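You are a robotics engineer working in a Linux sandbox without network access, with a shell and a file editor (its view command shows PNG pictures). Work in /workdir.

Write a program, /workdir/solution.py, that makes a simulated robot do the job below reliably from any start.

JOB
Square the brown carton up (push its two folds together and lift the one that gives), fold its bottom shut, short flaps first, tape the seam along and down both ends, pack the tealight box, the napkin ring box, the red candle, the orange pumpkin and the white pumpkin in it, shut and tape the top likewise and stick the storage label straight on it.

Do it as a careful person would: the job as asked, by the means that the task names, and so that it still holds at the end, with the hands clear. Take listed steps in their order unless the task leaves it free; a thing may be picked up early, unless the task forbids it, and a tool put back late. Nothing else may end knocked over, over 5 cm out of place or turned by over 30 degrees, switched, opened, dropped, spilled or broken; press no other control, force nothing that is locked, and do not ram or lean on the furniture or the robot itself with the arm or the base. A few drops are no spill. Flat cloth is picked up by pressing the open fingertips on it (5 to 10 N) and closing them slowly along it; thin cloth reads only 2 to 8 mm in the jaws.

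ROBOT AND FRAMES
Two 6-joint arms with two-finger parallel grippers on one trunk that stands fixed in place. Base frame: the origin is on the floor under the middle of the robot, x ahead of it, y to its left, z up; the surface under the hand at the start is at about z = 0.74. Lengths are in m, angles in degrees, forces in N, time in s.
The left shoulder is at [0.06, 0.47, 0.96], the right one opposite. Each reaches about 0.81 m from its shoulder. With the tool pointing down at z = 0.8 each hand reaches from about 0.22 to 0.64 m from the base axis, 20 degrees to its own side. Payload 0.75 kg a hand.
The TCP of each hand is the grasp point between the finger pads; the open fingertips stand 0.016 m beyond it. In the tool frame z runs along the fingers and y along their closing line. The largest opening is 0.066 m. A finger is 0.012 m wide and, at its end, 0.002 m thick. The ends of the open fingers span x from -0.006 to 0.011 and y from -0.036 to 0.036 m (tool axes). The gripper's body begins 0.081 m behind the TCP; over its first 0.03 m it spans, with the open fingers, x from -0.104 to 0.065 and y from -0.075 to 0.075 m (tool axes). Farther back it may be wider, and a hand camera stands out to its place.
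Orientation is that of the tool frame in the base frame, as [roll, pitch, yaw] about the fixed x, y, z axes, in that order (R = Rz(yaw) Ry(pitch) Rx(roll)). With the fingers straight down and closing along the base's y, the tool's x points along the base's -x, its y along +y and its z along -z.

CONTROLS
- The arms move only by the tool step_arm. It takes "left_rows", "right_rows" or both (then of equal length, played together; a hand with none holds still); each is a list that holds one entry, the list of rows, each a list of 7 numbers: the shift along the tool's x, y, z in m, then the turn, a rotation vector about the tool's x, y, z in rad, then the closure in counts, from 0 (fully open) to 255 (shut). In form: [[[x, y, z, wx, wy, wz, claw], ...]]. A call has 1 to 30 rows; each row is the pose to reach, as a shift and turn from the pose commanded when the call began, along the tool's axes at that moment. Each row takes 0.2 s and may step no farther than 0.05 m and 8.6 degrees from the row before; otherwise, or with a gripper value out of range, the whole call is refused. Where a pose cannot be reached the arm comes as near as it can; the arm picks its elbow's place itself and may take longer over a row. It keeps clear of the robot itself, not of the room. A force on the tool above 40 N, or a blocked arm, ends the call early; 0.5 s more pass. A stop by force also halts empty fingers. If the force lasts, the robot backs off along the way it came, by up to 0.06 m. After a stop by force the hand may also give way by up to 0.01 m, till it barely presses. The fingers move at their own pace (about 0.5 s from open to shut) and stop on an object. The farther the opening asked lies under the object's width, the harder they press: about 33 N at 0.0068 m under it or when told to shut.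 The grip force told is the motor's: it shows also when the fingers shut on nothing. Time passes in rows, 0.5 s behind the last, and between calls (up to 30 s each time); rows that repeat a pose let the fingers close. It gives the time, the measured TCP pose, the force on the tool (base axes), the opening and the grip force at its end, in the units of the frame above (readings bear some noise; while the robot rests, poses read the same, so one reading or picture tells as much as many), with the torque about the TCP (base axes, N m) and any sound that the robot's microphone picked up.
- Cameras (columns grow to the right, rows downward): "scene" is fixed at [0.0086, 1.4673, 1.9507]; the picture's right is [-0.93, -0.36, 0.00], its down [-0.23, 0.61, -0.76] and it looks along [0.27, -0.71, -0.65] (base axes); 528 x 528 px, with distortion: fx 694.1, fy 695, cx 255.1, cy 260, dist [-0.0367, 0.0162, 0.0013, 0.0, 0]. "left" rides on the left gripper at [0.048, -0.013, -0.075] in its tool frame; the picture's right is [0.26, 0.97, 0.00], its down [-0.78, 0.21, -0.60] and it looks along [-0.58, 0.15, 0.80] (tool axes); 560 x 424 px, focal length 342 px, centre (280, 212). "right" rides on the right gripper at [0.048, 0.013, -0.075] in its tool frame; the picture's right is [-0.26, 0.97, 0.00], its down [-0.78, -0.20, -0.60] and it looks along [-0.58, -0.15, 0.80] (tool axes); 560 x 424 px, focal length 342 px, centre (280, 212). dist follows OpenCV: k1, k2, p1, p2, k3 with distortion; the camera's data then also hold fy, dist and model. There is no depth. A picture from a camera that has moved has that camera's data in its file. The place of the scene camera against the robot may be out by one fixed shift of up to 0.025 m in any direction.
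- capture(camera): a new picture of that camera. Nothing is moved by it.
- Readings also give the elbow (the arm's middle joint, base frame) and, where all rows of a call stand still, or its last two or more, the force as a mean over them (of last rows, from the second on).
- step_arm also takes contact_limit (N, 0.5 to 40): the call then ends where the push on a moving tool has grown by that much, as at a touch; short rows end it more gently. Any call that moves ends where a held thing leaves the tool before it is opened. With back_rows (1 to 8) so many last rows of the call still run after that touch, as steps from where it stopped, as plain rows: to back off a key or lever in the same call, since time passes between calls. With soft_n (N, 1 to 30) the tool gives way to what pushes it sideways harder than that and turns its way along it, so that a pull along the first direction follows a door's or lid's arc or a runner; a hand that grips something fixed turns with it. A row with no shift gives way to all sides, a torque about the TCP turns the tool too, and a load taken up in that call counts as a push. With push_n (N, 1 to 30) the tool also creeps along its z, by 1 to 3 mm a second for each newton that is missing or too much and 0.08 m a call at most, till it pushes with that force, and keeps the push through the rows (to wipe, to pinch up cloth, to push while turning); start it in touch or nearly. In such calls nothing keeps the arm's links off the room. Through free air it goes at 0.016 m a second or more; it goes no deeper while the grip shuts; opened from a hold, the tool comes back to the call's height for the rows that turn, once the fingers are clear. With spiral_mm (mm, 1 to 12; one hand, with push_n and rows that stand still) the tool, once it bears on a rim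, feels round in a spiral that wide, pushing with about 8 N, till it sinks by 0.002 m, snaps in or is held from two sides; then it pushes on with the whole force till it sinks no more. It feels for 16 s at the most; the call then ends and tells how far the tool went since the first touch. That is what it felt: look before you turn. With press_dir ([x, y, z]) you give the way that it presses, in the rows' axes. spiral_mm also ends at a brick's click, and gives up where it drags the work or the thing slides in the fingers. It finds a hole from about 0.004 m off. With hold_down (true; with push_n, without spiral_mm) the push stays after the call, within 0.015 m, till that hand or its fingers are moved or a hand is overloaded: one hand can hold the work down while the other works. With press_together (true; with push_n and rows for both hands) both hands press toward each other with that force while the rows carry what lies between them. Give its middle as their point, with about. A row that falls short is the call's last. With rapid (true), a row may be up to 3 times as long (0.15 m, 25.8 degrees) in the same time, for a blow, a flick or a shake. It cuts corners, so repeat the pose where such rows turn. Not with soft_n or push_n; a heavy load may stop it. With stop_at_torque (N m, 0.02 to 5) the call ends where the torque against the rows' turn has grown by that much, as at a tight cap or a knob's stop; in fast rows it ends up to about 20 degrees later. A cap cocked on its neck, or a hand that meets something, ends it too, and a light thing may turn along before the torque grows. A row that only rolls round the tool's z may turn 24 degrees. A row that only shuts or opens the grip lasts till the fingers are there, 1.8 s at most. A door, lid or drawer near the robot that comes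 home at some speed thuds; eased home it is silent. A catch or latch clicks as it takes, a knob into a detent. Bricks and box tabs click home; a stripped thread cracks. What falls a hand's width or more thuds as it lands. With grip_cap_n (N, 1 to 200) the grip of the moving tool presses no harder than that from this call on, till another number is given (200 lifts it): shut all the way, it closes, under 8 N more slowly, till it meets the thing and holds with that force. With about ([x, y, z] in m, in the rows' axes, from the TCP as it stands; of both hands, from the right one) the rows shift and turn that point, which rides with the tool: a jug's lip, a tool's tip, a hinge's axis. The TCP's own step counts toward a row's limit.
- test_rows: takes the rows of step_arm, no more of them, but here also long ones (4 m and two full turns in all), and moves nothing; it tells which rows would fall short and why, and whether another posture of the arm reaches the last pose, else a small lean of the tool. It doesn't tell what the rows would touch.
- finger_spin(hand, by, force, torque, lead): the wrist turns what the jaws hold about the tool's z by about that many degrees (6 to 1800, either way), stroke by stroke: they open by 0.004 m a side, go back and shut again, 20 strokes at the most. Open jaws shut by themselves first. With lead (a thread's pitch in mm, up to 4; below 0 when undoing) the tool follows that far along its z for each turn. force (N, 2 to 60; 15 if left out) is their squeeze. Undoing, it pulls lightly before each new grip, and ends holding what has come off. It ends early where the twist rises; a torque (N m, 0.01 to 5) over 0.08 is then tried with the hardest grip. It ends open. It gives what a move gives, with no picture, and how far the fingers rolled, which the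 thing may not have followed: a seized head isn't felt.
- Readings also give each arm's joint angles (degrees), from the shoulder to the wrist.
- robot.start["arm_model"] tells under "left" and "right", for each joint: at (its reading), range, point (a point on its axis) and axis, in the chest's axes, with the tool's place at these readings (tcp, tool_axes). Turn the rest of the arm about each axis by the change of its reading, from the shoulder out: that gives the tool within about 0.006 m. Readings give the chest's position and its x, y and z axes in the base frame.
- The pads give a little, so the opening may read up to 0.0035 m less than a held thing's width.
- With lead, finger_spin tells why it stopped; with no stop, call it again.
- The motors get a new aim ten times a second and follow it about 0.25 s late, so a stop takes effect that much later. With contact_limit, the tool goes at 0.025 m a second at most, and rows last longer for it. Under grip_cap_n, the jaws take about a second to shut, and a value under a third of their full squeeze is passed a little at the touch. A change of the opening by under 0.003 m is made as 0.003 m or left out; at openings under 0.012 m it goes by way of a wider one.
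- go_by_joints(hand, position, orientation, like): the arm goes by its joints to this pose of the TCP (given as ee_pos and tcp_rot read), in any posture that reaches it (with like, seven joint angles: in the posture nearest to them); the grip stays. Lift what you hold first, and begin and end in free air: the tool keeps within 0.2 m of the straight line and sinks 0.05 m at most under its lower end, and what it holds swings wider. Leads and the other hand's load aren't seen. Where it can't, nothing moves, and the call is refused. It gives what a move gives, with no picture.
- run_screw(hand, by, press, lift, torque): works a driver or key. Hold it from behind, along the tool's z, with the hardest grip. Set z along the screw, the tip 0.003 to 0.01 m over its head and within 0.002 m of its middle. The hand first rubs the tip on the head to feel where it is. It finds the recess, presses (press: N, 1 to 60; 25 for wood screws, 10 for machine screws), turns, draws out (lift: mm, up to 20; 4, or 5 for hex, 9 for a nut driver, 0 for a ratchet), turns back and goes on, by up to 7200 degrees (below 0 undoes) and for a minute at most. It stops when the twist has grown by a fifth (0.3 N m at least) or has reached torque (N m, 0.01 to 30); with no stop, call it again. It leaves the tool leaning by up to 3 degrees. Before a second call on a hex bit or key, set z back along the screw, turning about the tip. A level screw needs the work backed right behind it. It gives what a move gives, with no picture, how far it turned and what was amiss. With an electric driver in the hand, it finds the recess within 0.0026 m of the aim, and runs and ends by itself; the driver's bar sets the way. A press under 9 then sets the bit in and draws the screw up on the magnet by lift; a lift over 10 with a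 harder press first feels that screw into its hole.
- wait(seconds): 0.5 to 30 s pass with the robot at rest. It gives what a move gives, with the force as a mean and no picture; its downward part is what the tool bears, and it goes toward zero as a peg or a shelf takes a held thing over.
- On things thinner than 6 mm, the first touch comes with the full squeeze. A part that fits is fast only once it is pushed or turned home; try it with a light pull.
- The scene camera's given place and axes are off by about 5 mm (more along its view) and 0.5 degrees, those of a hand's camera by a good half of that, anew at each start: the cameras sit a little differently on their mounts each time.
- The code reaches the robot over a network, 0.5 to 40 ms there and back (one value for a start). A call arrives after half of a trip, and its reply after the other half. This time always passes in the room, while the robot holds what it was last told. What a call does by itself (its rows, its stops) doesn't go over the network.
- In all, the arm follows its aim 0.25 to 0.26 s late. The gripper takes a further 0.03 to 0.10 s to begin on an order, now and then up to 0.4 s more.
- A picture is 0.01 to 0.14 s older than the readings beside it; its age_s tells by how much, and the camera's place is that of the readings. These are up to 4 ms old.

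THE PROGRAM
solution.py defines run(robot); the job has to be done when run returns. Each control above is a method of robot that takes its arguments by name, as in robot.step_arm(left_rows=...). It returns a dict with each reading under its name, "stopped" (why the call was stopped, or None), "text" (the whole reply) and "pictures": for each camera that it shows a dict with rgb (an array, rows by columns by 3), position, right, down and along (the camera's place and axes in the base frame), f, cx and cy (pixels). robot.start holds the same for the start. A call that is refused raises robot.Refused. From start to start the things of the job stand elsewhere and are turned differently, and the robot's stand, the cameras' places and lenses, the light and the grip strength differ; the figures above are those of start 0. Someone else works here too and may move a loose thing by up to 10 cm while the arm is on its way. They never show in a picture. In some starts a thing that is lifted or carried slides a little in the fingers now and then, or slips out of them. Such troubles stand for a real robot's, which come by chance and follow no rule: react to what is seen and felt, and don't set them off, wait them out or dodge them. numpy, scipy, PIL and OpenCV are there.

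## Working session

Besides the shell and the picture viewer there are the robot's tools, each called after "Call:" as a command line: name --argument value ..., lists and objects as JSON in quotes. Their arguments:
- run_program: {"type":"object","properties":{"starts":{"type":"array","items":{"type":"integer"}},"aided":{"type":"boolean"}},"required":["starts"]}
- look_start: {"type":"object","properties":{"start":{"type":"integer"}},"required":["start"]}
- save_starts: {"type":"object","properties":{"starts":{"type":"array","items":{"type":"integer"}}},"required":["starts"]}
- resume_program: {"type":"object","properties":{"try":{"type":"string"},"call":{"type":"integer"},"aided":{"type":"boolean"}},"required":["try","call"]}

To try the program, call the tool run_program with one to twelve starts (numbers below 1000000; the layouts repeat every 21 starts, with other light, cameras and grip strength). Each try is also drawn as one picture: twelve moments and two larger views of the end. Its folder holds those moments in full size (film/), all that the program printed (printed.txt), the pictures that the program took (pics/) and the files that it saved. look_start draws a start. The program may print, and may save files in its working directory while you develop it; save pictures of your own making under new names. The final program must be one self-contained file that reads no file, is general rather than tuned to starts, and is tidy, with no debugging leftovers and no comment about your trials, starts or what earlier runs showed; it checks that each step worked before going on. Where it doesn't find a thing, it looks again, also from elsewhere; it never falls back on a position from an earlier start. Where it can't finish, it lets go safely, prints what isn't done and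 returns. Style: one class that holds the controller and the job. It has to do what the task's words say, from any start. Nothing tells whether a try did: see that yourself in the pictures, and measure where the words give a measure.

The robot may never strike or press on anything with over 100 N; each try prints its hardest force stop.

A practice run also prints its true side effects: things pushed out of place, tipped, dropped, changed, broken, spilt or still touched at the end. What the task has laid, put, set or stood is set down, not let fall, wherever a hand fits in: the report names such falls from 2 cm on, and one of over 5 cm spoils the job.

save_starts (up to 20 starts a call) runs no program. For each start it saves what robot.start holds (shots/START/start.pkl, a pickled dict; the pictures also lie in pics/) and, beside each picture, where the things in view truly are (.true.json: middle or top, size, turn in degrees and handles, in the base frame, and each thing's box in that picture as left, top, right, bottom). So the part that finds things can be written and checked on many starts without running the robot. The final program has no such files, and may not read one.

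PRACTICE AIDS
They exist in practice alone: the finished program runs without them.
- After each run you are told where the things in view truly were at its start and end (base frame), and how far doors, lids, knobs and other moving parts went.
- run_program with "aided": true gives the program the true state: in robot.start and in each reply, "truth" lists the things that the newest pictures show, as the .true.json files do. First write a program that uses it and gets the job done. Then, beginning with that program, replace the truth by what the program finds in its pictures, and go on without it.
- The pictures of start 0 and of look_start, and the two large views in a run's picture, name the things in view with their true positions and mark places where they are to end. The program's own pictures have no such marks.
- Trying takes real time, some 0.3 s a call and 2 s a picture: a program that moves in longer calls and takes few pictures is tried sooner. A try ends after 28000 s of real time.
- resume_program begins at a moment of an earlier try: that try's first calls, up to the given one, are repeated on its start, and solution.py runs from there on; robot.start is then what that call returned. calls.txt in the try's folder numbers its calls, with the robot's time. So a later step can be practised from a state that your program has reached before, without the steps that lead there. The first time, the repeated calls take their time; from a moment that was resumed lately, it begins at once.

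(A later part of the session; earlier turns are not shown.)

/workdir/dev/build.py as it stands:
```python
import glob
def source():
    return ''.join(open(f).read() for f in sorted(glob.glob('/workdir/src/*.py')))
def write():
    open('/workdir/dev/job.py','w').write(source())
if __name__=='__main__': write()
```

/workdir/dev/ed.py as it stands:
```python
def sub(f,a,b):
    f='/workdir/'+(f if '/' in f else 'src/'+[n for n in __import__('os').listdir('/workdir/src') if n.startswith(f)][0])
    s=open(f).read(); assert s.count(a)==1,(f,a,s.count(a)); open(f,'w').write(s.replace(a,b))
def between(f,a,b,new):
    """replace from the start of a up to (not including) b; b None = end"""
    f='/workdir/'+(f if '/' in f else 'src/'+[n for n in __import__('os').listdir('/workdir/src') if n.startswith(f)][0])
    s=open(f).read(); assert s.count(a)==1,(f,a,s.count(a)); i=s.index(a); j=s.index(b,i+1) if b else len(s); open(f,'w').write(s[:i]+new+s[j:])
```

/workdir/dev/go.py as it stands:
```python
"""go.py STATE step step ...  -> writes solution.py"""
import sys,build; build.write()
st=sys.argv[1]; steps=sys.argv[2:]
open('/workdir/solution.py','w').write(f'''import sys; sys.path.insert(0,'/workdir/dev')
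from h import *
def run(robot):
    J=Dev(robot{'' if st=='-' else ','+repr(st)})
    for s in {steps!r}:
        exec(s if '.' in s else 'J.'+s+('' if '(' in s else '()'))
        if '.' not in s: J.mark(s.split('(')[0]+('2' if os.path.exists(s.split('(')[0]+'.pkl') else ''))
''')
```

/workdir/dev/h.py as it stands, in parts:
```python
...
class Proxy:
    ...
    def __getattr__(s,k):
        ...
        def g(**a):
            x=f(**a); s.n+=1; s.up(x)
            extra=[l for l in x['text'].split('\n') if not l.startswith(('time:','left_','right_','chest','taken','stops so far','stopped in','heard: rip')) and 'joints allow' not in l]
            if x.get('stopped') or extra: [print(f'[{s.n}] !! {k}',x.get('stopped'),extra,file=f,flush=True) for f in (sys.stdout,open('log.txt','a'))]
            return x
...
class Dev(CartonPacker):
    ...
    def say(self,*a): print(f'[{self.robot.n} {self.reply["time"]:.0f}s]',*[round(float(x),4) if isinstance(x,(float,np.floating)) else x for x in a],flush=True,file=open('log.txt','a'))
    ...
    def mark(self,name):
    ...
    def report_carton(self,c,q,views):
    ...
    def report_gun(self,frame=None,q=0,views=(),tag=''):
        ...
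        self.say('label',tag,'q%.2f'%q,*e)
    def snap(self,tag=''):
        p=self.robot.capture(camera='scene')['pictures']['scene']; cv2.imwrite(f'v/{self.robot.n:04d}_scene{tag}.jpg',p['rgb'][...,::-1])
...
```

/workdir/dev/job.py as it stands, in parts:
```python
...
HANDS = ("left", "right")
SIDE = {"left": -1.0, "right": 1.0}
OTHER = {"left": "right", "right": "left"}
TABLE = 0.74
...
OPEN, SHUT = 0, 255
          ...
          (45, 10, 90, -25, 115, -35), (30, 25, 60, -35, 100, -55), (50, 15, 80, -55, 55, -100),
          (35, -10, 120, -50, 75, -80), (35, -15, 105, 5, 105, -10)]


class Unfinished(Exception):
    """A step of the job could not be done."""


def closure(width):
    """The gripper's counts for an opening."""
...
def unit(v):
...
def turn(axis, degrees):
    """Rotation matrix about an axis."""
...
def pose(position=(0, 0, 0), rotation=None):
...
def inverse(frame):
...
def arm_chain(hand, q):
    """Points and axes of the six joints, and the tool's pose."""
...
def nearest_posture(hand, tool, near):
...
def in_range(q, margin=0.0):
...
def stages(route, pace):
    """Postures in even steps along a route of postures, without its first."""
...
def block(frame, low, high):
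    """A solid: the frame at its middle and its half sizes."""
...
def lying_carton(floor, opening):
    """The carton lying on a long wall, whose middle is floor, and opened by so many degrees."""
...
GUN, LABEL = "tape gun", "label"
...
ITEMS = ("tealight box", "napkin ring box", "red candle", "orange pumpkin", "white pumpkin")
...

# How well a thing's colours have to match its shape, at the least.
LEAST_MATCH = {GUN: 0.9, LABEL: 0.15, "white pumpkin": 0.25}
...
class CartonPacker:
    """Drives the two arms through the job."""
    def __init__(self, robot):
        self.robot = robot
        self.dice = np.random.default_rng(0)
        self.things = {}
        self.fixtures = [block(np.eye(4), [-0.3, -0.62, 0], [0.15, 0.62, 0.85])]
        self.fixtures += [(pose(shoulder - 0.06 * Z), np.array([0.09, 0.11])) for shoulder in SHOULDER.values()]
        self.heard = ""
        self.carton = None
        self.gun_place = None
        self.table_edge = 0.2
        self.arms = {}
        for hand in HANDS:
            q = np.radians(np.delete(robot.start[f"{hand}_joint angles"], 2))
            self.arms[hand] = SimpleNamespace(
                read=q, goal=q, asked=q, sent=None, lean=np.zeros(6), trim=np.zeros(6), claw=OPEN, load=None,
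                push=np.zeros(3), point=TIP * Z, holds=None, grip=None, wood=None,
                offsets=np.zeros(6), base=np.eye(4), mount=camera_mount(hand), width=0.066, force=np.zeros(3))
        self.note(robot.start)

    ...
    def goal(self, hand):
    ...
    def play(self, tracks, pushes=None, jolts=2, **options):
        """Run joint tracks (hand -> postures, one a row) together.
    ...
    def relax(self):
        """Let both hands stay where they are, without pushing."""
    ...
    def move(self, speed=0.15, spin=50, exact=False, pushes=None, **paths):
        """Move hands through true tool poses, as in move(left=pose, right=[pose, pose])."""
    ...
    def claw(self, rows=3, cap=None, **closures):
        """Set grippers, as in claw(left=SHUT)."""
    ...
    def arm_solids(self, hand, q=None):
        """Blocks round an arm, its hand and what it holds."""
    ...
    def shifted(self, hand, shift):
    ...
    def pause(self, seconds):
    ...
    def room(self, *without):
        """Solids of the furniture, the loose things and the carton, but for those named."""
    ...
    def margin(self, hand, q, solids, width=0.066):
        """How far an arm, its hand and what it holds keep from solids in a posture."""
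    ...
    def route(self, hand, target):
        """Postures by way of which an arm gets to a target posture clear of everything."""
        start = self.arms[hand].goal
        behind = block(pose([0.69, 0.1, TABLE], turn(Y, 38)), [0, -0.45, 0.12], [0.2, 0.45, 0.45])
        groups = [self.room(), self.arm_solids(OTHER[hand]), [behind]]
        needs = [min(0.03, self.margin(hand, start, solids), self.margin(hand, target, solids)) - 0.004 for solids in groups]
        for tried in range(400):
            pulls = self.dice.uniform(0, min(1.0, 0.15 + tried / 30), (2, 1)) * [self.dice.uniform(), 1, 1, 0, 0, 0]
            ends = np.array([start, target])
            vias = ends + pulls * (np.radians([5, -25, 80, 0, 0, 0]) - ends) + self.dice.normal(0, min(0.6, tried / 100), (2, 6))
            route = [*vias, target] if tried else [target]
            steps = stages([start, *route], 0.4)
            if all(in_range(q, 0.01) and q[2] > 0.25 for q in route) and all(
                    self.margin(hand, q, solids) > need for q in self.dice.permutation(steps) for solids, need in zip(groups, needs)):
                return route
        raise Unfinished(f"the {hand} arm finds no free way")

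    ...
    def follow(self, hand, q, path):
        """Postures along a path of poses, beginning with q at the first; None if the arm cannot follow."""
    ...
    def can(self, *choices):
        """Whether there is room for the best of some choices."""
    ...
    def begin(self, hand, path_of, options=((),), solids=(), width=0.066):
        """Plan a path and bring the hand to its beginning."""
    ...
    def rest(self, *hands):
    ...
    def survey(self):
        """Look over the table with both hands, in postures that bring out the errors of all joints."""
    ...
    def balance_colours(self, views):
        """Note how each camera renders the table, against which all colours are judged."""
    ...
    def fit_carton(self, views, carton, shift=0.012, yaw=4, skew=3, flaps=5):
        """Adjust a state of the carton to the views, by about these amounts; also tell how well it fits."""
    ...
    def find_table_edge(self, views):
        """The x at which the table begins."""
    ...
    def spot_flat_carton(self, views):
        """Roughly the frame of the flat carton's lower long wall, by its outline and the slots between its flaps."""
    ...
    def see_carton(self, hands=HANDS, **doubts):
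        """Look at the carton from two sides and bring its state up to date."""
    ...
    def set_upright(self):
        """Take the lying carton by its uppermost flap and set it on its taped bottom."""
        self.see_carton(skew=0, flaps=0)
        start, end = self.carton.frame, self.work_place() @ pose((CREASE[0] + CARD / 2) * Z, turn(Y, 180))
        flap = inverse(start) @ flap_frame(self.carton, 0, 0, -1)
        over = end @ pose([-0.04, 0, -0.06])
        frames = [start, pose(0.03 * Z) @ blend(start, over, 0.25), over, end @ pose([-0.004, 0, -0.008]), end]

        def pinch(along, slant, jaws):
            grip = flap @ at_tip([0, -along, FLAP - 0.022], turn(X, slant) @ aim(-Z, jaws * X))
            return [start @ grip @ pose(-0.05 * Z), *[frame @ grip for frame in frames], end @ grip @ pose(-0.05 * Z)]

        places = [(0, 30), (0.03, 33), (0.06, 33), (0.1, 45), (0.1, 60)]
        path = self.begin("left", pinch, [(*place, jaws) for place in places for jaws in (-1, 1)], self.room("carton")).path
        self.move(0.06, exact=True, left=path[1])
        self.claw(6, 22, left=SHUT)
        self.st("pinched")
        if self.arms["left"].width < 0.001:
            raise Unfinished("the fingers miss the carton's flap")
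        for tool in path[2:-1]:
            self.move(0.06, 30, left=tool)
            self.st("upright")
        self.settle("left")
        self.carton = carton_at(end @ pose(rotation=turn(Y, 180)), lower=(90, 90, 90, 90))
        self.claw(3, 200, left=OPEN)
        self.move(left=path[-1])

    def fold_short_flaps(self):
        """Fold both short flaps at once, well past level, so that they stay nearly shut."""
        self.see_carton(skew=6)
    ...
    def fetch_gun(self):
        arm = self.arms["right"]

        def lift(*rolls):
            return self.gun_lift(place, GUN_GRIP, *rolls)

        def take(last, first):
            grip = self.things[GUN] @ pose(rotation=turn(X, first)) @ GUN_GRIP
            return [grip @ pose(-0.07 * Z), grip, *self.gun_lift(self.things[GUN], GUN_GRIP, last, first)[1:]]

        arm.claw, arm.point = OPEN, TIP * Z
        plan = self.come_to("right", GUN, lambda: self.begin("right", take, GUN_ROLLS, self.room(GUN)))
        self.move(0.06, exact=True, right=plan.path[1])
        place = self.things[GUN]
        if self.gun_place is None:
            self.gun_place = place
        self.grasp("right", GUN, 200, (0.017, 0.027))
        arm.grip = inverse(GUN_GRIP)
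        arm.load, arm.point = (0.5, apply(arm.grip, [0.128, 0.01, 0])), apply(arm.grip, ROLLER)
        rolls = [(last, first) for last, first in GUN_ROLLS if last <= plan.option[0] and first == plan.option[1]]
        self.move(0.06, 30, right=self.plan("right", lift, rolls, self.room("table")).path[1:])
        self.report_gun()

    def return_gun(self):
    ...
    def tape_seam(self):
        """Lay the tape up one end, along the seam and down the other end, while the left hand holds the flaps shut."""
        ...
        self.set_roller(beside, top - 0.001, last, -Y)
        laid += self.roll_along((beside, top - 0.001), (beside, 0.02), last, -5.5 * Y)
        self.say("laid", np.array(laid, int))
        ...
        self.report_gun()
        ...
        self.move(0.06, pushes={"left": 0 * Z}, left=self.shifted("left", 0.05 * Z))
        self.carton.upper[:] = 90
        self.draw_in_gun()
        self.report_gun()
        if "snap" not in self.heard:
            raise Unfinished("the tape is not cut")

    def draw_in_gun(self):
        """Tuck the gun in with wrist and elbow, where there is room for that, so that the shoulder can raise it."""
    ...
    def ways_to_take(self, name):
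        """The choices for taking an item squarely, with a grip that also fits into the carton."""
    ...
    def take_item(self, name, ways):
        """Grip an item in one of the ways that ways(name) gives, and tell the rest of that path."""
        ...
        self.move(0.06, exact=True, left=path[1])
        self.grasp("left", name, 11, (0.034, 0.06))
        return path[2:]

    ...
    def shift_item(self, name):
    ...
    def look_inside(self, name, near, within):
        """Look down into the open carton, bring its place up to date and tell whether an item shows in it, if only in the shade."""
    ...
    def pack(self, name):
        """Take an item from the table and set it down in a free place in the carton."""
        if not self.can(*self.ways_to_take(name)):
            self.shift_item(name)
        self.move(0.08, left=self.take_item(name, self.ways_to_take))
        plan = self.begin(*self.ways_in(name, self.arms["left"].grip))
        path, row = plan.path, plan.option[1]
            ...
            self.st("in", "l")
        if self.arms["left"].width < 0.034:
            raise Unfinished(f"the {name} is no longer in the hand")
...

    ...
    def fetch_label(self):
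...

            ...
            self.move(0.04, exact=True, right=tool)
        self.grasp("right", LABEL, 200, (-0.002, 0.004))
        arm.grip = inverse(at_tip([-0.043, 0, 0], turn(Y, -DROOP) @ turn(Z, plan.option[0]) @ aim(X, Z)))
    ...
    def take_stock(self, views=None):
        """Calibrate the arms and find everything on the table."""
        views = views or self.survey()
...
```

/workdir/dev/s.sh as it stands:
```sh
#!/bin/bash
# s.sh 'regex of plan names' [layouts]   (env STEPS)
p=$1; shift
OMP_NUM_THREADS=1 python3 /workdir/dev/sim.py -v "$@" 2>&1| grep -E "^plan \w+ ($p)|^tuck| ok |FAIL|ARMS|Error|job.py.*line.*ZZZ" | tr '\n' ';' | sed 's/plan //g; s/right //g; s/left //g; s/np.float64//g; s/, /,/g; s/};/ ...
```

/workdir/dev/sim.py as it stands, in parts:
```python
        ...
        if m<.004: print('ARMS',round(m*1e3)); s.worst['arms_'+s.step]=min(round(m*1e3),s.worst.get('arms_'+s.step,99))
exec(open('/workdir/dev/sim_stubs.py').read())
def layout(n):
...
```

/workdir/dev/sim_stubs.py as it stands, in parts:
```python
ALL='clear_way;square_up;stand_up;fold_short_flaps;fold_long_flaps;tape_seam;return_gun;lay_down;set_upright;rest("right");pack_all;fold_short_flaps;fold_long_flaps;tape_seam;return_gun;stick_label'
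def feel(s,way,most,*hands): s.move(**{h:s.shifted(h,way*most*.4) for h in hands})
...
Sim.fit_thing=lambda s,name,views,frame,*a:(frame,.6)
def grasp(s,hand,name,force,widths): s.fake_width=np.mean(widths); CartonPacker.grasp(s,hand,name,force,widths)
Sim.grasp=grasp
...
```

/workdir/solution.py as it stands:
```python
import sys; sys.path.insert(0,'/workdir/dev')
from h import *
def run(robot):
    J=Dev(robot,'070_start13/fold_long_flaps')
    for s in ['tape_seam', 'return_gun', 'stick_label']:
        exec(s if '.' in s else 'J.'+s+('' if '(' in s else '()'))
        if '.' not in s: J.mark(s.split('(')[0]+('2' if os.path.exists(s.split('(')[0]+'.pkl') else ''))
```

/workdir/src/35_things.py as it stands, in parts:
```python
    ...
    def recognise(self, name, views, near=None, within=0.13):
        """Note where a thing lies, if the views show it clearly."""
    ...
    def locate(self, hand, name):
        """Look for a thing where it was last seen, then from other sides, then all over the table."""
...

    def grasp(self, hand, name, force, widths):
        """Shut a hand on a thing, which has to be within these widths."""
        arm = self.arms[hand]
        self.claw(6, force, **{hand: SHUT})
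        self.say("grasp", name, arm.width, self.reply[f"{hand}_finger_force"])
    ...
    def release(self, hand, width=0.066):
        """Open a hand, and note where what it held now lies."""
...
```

View /tmp/a.png

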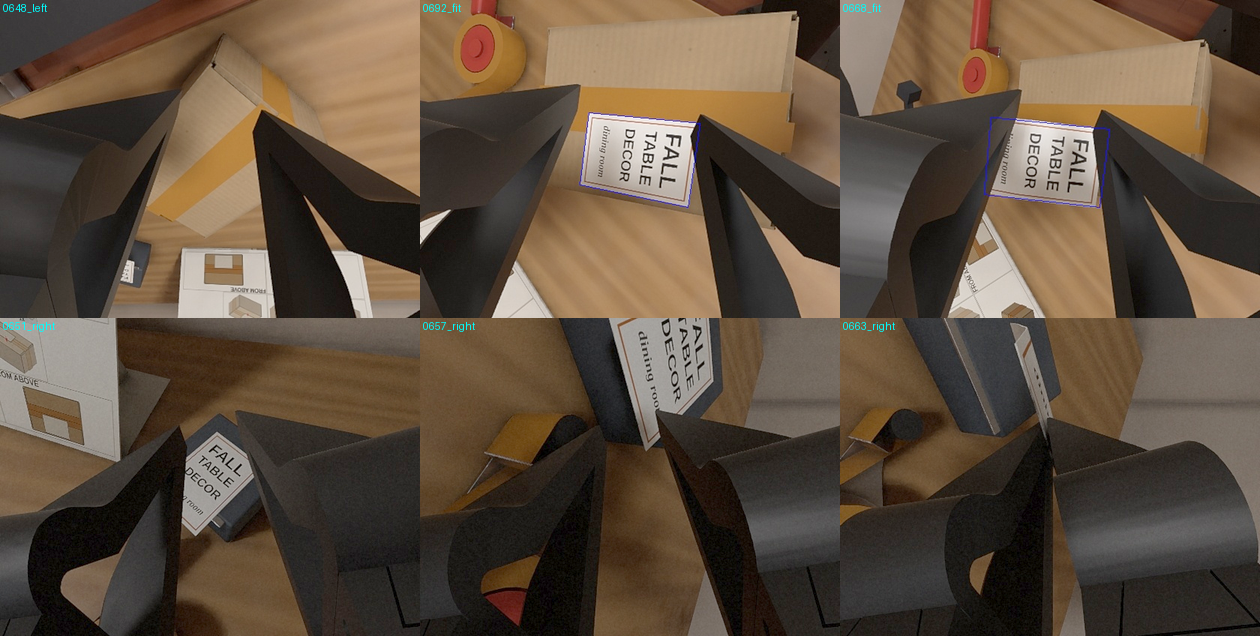

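```bash
cd /workdir && cat src/20_calib.py; grep -h "left the tool" -r runs/06[34]_start13/printed.txt | cut -c1-400
```

```text
    # ---------------------------------------------------------------- cameras and calibration

    def look(self, hand):
        """A picture from a hand's camera, with the camera's true pose."""
        shot = self.robot.capture(camera=hand)["pictures"][hand]
        arm = self.arms[hand]
        told = pose(shot["position"], aim(shot["along"], shot["down"])) @ inverse(camera_mount(hand))
        q = nearest_posture(hand, told, arm.read)[0]
        view = SimpleNamespace(hand=hand, q=q if np.abs(q - arm.read).max() < 0.03 else arm.read,
                               rgb=np.asarray(shot["rgb"], np.uint8), f=shot["f"], tints=None,
                               centre=np.array([shot["cx"], shot["cy"]]) - 0.5)
        view.frame = self.tool_at(hand, view.q) @ arm.mount
        view.clear = self.past_arms(view, self.tool_at(hand, view.q), arm.width, self.arm_solids(OTHER[hand])[:9])
        return view

    @staticmethod
    def past_arms(view, tool, width, solids):
        """The part of a hand's picture that its own fingers and some solids leave free."""
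        fingers = finger_points(width)
        bodies = [apply(tool, fingers[side * fingers[:, 1] >= 0]) for side in (-1, 1)]
        bodies += [apply(frame, block_points(-half, half, 0.05)) for frame, half in solids]
        covered = np.zeros(view.rgb.shape[:2], np.uint8)
        for pixels, depth in [project(view, points) for points in bodies]:
            if (depth > 0.012).any():
                cv2.fillConvexPoly(covered, cv2.convexHull(pixels[depth > 0.012].astype(np.int32)), 1)
        return cv2.dilate(covered, np.ones((19, 19))) == 0

    def spots(self, view):
        """Rays to the distinct spots of a view and their looks, both as pictured and as if seen from above."""
        sift = cv2.SIFT_create(700, contrastThreshold=0.01, enable_precise_upscale=True)
        above, places = self.top_view([view], pose([0.55, 0.0, TABLE + 0.03]), (0.4, 0.65), 0.001)
        rays, looks = [], []
        for picture, clear in ((np.log(view.rgb + 6.0), view.clear), (above, above[..., 0] > 1)):
            grey = np.clip(130 + 70 * (picture.mean(-1) - picture[clear].mean()), 0, 255).astype(np.uint8)
            keys, marks = sift.detectAndCompute(grey, cv2.erode(clear.astype(np.uint8), np.ones((13, 13))))
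            if keys:
                pixels = np.array([key.pt for key in keys])
                if picture is above:
                    pixels = project(view, places[0, 0] + 0.001 * pixels @ [X, Y])[0]
                rays.append(sight(view, pixels))
                looks.append(np.sqrt(marks / marks.sum(1, keepdims=True)))
        return np.vstack(rays), np.vstack(looks)

    @staticmethod
    def tie_points(views, spots, slack):
        """Pairs of rays to the same spot from two views: (first view, second view, first ray, second ray)."""
        ties = []
        for i, j in itertools.combinations(range(len(views)), 2):
            base = views[j].frame[:3, 3] - views[i].frame[:3, 3]
            a, b = spots[i][0] @ views[i].frame[:3, :3].T, spots[j][0] @ views[j].frame[:3, :3].T
            cosine = a @ b.T
            depth = ((a @ base)[:, None] - cosine * (b @ base)) / (1.000001 - cosine ** 2)
            height = views[i].frame[2, 3] + depth * a[:, 2:] - TABLE
            possible = (np.abs(np.cross(unit(base), a) @ b.T) < slack) & (np.abs(height - 0.11) < 0.13 + slack)
            unlike = np.where(possible, np.sqrt(np.maximum(2 - 2 * spots[i][1] @ spots[j][1].T, 0)), 1)
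            best = unlike.argmin(1)
            rival = np.where(b[best] @ b.T < 0.9999, unlike, 1).min(1)
            sure = (unlike.min(1) < np.minimum(0.75 * rival, 0.33)) & (unlike.argmin(0)[best] == np.arange(len(best)))
            ties += [(i, j, spots[i][0][k], spots[j][0][best[k]]) for k in np.flatnonzero(sure)]
        return [np.array(column) for column in zip(*ties)]

    def set_calibration(self, values):
        for hand, v in zip(HANDS, values.reshape(2, -1)):
            arm = self.arms[hand]
            arm.offsets = v[:6]
            arm.mount = pose(v[6:9]) @ camera_mount(hand) @ small_motion(np.zeros(3), v[9:12])
            arm.base = pose(SHOULDER[hand]) @ small_motion(v[12:15], [v[15], v[16], 0]) @ pose(-SHOULDER[hand])

    def calibrate(self, views):
        """Fit joint offsets and camera mounts so that all views agree on the spots that they share."""
        spots = [self.spots(view) for view in views]
        spread = np.tile(np.r_[np.radians([0.7, 0.4, 0.4, 3, 3, 3]), [0.002] * 3, np.radians([0.25] * 3),
                               [0.003] * 3, np.radians([0.2] * 2)], 2)

        def frames_at(x):
            self.set_calibration(x * spread)
            for view in views:
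                view.frame = self.tool_at(view.hand, view.q) @ self.arms[view.hand].mount
            return np.array([view.frame for view in views])

        def misses(x):
            frames = frames_at(x)
            a = np.einsum("nij,nj->ni", frames[first, :3, :3], ray_a)
            b = np.einsum("nij,nj->ni", frames[second, :3, :3], ray_b)
            base = unit(frames[second, :3, 3] - frames[first, :3, 3])
            scale = np.sqrt(2 - (a * base).sum(1) ** 2 - (b * base).sum(1) ** 2)
            return (np.cross(a, b) * base).sum(1) / scale * views[0].f

        x = np.zeros(len(spread))
        for slack, widths in ((0.17, np.geomspace(30, 1, 14)), (0.015, np.geomspace(2, 0.6, 6))):
            frames_at(x)
            first, second, ray_a, ray_b = self.tie_points(views, spots, slack)
            for width in widths:
                x, self.cov = robust_step(misses, x, width)
        miss = misses(x)
        self.say("calibration", len(miss), (np.abs(miss) < 1).sum(), np.median(np.abs(miss))); self.cal = x, spread
        return (np.abs(miss) < 1).mean() > 0.5

    def survey(self):
        """Look over the table with both hands, in postures that bring out the errors of all joints."""
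        views = []
        for hand in HANDS:
            self.jump(hand, np.radians(SURVEY[0]))
        for postures in zip(SURVEY, SURVEY[:1] + SURVEY[:0:-1]):
            self.swing(**{hand: [np.radians(q)] for hand, q in zip(HANDS, postures)})
            self.pause(0.5)
            views += [self.look(hand) for hand in HANDS]
        if not self.calibrate(views):
            raise Unfinished("the arms could not be calibrated")
        return views

[189] !! step_arm stopped in row 7 (right hand): the held thing left the tool; the commanded pose is now the measured one ['heard: thud']
job.Unfinished: a move fell short: stopped in row 7 (right hand): the held thing left the tool; the commanded pose is now the measured one
```

```bash
cd /workdir && cat > src/90_job.py <<'E'

    # ---------------------------------------------------------------- the job

    def take_stock(self, views=None):
        """Calibrate the arms and find everything on the table."""
        views = views or self.survey()
        self.balance_colours(views)
        self.table_edge = self.find_table_edge(views)
        carton, quality = self.fit_carton(views, lying_carton(self.spot_flat_carton(views), 2), 0.004, 1, 0, 0)
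        self.report_carton(carton, quality, [])
        self.carton, self.things = carton, {}
        for name in [name for name in (GUN, LABEL, *ITEMS) if not self.recognise(name, views)]:
            self.locate("left" if name in ITEMS else "right", name)
        self.fixtures.append(block(self.things[LABEL], [-0.034, -0.061, -0.075], [0.086, 0.061, 0]))

    def seal(self):
        """Tape the seam, put the gun back and check the tape."""
        if not self.taped:
            self.tape_seam()
        if self.gun_place is not None:
            if not self.arms["right"].holds:
                self.fetch_gun()
            self.return_gun()
        self.check_tape()

    def back_off(self, hand):
        """Draw a hand away from whatever it is close to."""
        arm = self.arms[hand]
        solids = self.room() + self.arm_solids(OTHER[hand])
        for _ in range(3):
            if self.margin(hand, arm.goal, solids, arm.width) > 0.02:
                return
            ways = [-self.goal(hand)[:3, 2], *[unit(way) for way in itertools.product((0, -1, 1), (0, -1, 1), (1, 0)) if any(way)]]
            chains = [self.follow(hand, arm.goal, [self.shifted(hand, far * way) for far in np.linspace(0.008, 0.048, 6)]) for way in ways]
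            self.play({hand: max(filter(None, chains), default=[arm.goal],
                                 key=lambda chain: sum(self.margin(hand, q, solids, arm.width) for q in chain))})

    def recover(self):
        """After a trouble: stop pushing, note what has left the hands, and bring them to rest."""
        self.relax()
        self.pause(3)
        for hand, arm in self.arms.items():
            if arm.holds and arm.width < HELD_WIDTH.get(arm.holds, ITEM_WIDTH)[0]:
                self.release(hand)
            elif not arm.holds and arm.claw == SHUT:
                self.claw(3, 200, **{hand: closure(0.03)})
        for hand in HANDS:
            self.back_off(hand)
        self.rest("left")
        self.draw_in_gun()
        self.rest("right")
        self.troubled = True

    def attempt(self, step, *details):
        """Do a step, beginning it anew after a trouble; tell whether it got done."""
        for again in range(TRIES):
            try:
                if again:
                    self.recover()
                step(*details)
                self.troubled = False
                return True
            except (Unfinished, self.robot.Refused) as trouble:
                self.complain(trouble)
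        return False

    def complain(self, trouble):
        print(f"Trouble: {trouble}.")

    def let_go(self):
        """Set down what the hands still hold, and bring them to rest."""
        self.recover()
        if self.arms["right"].holds == GUN:
            self.return_gun()
        for hand, arm in self.arms.items():
            if arm.holds:
                self.set_down(hand)
        self.rest(*HANDS)

    def work(self):
        def shut(end):
            return [(f"fold the {end}'s short flaps", self.fold_short_flaps), (f"fold the {end}'s long flaps", self.fold_long_flaps),
                    (f"tape the {end} and put the gun back", self.seal)]

        steps = [("find the things", self.take_stock), ("clear the way", self.clear_way), ("square the carton up", self.square_up),
                 ("stand it bottom up", self.stand_up), *shut("bottom"), ("lay it down", self.lay_down), ("set it upright", self.set_upright),
                 *[(f"pack the {name}", self.pack, name) for name in ITEMS], *shut("top"), ("stick the label on", self.stick_label),
                 ("bring the hands clear", self.rest, *HANDS)]
        while steps and self.attempt(*steps[0][1:]):
            steps.pop(0)
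        if steps:
            self.attempt(self.let_go)
            print("Not done: " + "; ".join(step[0] for step in steps) + ".")
        else:
            print("The carton is packed, taped and labelled.")


def run(robot):
    CartonPacker(robot).work()
E
cat > /tmp/e.py <<'E'
import sys; sys.path.insert(0,'dev')
from ed import *
sub('10','''# How well a thing's colours''','''# Between which openings the jaws hold a thing.
HELD_WIDTH, ITEM_WIDTH = {GUN: (0.017, 0.027), LABEL: (-0.002, 0.004)}, (0.034, 0.06)

# How well a thing's colours''')
sub('10','''        self.gun_place = None
''','''        self.gun_place = None
        self.taped = False
        self.troubled = False
''')
sub('00','''class Unfinished''','''TRIES = 4


class Unfinished''')
sub('00','''(35, -15, 105, 5, 105, -10)]

''','''(35, -15, 105, 5, 105, -10)]
''')
sub('35','''    def grasp(self, hand, name, force, widths):
        """Shut a hand on a thing, which has to be within these widths."""
        arm = self.arms[hand]
''','''    def grasp(self, hand, name, force):
        """Shut a hand on a thing."""
        arm, widths = self.arms[hand], HELD_WIDTH.get(name, ITEM_WIDTH)
''')
sub('50',', 200, (0.017, 0.027))',', 200)')
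sub('60',', 11, (0.034, 0.06))',', 11)')
sub('60','width < 0.034:','width < ITEM_WIDTH[0]:')
sub('70',', 200, (-0.002, 0.004))',', 200)')
sub('dev/sim_stubs.py','def grasp(s,hand,name,force,widths): s.fake_width=np.mean(widths); CartonPacker.grasp(s,hand,name,force,widths)','def grasp(s,hand,name,force): s.fake_width=np.mean(HELD_WIDTH.get(name,ITEM_WIDTH))+.001; CartonPacker.grasp(s,hand,name,force)\nSim.check_tape=lambda s:setattr(s,"taped",False)')
sub('50','''        self.carton.upper[:] = 90
        self.draw_in_gun()
        self.report_gun()
        if "snap" not in self.heard:
            raise Unfinished("the tape is not cut")
''','''        self.carton.upper[:], self.taped = 90, True
        self.draw_in_gun()
        self.report_gun()

    def check_tape(self):
        """See that the flaps stay shut and that the tape runs along the seam and down both ends."""
        views = self.see_carton(skew=0.5, flaps=(4, 0, 4, 0))
        self.taped = False
''')
sub('60','''        if not self.can(*self.ways_to_take(name)):
            self.shift_item(name)
        self.move(0.08, left=self.take_item(name, self.ways_to_take))
''','''        if not self.arms["left"].holds:
            if self.troubled and self.look_inside(name, self.carton.frame, 0.14):
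                return
            if not self.can(*self.ways_to_take(name)):
                self.shift_item(name)
            self.move(0.08, left=self.take_item(name, self.ways_to_take))
''')
sub('40','''        self.claw(3, 200, left=OPEN)
        self.move(left=path[-1])
''','''        self.claw(3, 200, left=OPEN)
        self.move(left=path[-1])
        self.see_carton(skew=1)
        self.rest("right")
''')
sub('15','''        needs = [min(0.03, self.margin(hand, start, solids), self.margin(hand, target, solids)) - 0.004 for solids in groups]
        for tried in range(400):
            pulls = self.dice.uniform(0, min(1.0, 0.15 + tried / 30), (2, 1)) * [self.dice.uniform(), 1, 1, 0, 0, 0]
            ends = np.array([start, target])
            vias = ends + pulls * (np.radians([5, -25, 80, 0, 0, 0]) - ends) + self.dice.normal(0, min(0.6, tried / 100), (2, 6))
            route = [*vias, target] if tried else [target]
            steps = stages([start, *route], 0.4)
            if all(in_range(q, 0.01) and q[2] > 0.25 for q in route) and all(
                    self.margin(hand, q, solids) > need for q in self.dice.permutation(steps) for solids, need in zip(groups, needs)):
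                return route
''','''        margins = np.array([[self.margin(hand, q, solids) for q in ends] for solids in groups])

        def is_clear(q):
            gain = 0.04 * np.linalg.norm((ends - q) * [1, 1, 1, 0.3, 0.3, 0.1], axis=1)
            return all(self.margin(hand, q, solids) > min(0.03, *(near + gain)) - 0.004 for solids, near in zip(groups, margins))

        for tried in range(600):
            pulls = self.dice.uniform(0, min(1.0, 0.15 + tried / 30), (2, 1)) * [self.dice.uniform(), 1, 1, 0, 0, 0]
            vias = ends + pulls * (np.radians([5, -25, 80, 0, 0, 0]) - ends) + self.dice.normal(0, min(0.6, tried / 100), (2, 6))
            route = [*vias, target] if tried else [target]
            if all(in_range(q, 0.01) and q[2] > 0.25 for q in route) and all(map(is_clear, self.dice.permutation(stages([ends[0], *route], 0.4)))):
                if tried > 60: self.say("route", hand, tried, margins)
                return route
''')
sub('15','''        start = self.arms[hand].goal
        behind''','''        ends = np.array([self.arms[hand].goal, target])
        behind''')
open('src/35_things.py','a').write('''
    def set_down(self, hand):
        """Lay what a hand holds on a free part of the table."""
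        arm = self.arms[hand]

        def lower(x, y, yaw):
            place = pose([x, -SIDE[hand] * y, TABLE + 0.023], turn(Z, yaw) @ turn(Y, 55 * (arm.holds == LABEL)))
            return [pose(height * Z) @ place @ inverse(arm.grip) for height in (0.1, 0.03 * (arm.holds == LABEL))]

        spots = itertools.product((0.45, 0.37, 0.53), (0.35, 0.45, 0.25, 0.15), range(0, 360, 45))
        path = self.begin(hand, lower, list(spots), self.room("table")).path
        self.move(0.06, **{hand: path[1]})
        self.release(hand)
        self.move(**{hand: path[0]})
''')
sub('dev/h.py','''    def snap(self''','''    def attempt(self,step,*d):
        self.stepname=step.__name__+''.join('_'+x.split()[0] for x in d[:1] if x not in HANDS)
        while os.path.exists(self.stepname+'.pkl'): self.stepname+='2'
        self.say('STEP',self.stepname)
        if step.__name__=='let_go' and not getattr(self,'LETGO',0): return
        ok=super().attempt(step,*d)
        if ok: self.done=getattr(self,'done',0)+1; self.mark(self.stepname)
        return ok
    def complain(self,t):
        import traceback
        self.nt=getattr(self,'nt',0)+1; self.say('TROUBLE',self.nt,self.stepname,str(t)[:130],'@',' '.join(f'{f.name}:{f.lineno}' for f in traceback.extract_tb(t.__traceback__)[1:]))
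        self.snap('_trouble'); self.mark(f'trouble{self.nt}')
    def go_on(self,most=99):
        """work() without the steps already done"""
        A,k=self.attempt,[0]; d0=getattr(self,'done',0)
        def att(*a):
            k[0]+=1
            return True if k[0]<=d0 or k[0]>d0+most else A(*a)
        type(self).attempt,old=(lambda s,*a:att(*a)),type(self).attempt
        self.work()
    def snap(self''')
sub('dev/h.py',"for f in (sys.stdout,open('log.txt','a'))]","for f in (open('log.txt','a'),)]")
E
python /tmp/e.py; cd dev; python build.py; sed -i 's/tape_seam;return_gun/seal/g' sim_stubs.py; sed -i 's/|^tuck|/|^route|/' s.sh; time ./s.sh 'xx' 5 2 0 16 | sed 's/\(\.[0-9]\)[0-9][0-9] /\1 /g'
```

```text
route 92 [[0.05   0.0241];route 247 [[0.05   0.0277];5 ok t=928 calls=476 cpu=64 {'wp': '0.39,-0.03,38','lower': -1,'lay': -6}
route 221 [[0.05   0.0241];2 ok t=963 calls=485 cpu=59 {'wp': '0.41,-0.03,38','lower': -1,'lay': -6}
route 88 [[0.0241 0.05  ];0 ok t=903 calls=463 cpu=50 {'wp': '0.40,-0.02,35','clamp': -3,'lower': -1,'lay': -6}
route 80 [[0.0069 0.05  ];route 489 [[0.05   0.0112];16 ok t=935 calls=472 cpu=76 {'wp': '0.34,0.04,44','clamp': -1,'lower': 2,'lay': -6}
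real	2m20.500s
user	4m6.999s
sys	0m0.220s
```

```bash
cd /workdir && cat > /tmp/e.py <<'E'
import sys; sys.path.insert(0,'dev')
from ed import *
sub('15','''            vias = ends + pulls * (np.radians([5, -25, 80, 0, 0, 0]) - ends) + self.dice.normal(0, min(0.6, tried / 100), (2, 6))
            route = [*vias, target] if tried else [target]
''','''            outer = np.array([drawn_back(q) for q in ends]) if tried % 2 else ends
            vias = outer + pulls * (np.radians([5, -25, 80, 0, 0, 0]) - outer) + self.dice.normal(0, min(0.4, tried / 150), (2, 6))
            route = [outer[0], *vias, outer[1], target] if tried % 2 else [*vias, target] if tried else [target]
''')
sub('15','''        for tried in range(600):''','''        def drawn_back(q):
            up, back = self.dice.uniform(0, (0.12, 0.07))
            return nearest_posture(hand, pose(up * Z) @ arm_chain(hand, q)[2] @ pose(-back * Z), q)[0]

        for tried in range(600):''')
sub('15','if tried > 60: self.say("route", hand, tried, margins)','if tried > 30: self.say("route", hand, tried, margins.ravel())')
E
python /tmp/e.py; cd dev; python build.py; time ./s.sh 'xx' 5 16 | sed 's/\(\.[0-9]\)[0-9][0-9] /\1 /g'; python go.py - 'J.work()'
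```

```text
5 ok t=946 calls=480 cpu=58 {'wp': '0.39,-0.03,38','lower': -1,'lay': -6}
route 210 [0.0069 0.05   0.05   0.05   0.05   0.05  ];route 472 [0.05   0.0112 0.05   0.0474 0.05   0.0474];16 ok t=955 calls=474 cpu=83 {'wp': '0.34,0.04,44','clamp': -1,'lower': 2,'lay': -6}
real	1m23.488s
user	2m20.057s
sys	0m0.193s
```

```bash
cd /workdir && cat > /tmp/e.py <<'E'
import sys; sys.path.insert(0,'dev')
from ed import *
sub('15','gain = 0.04 * np.linalg.norm(','gain = 0.04 * 0.995 ** tried * np.linalg.norm(')
E
python /tmp/e.py; cd dev; python go.py - 'J.work()'; cat > sum.sh <<'E'
#!/bin/bash
# sum.sh RUN : troubles and last step per start
for d in $(ls -dv /workdir/runs/$1_start*); do echo "== $(basename $d): $(grep -h STEP $d/log.txt | tail -1) $(tail -1 $d/printed.txt | cut -c1-40)"; grep -h TROUBLE $d/log.txt | sed 's/a move fell short: stopped in //; s/; the commanded pose is now the measured one//; s/ (the readings.*@/ @/; s/TROUBLE //' | cut -c1-${W:-190} | head -${N:-5}; done
E
chmod +x sum.sh
```

```text
(no output)
```

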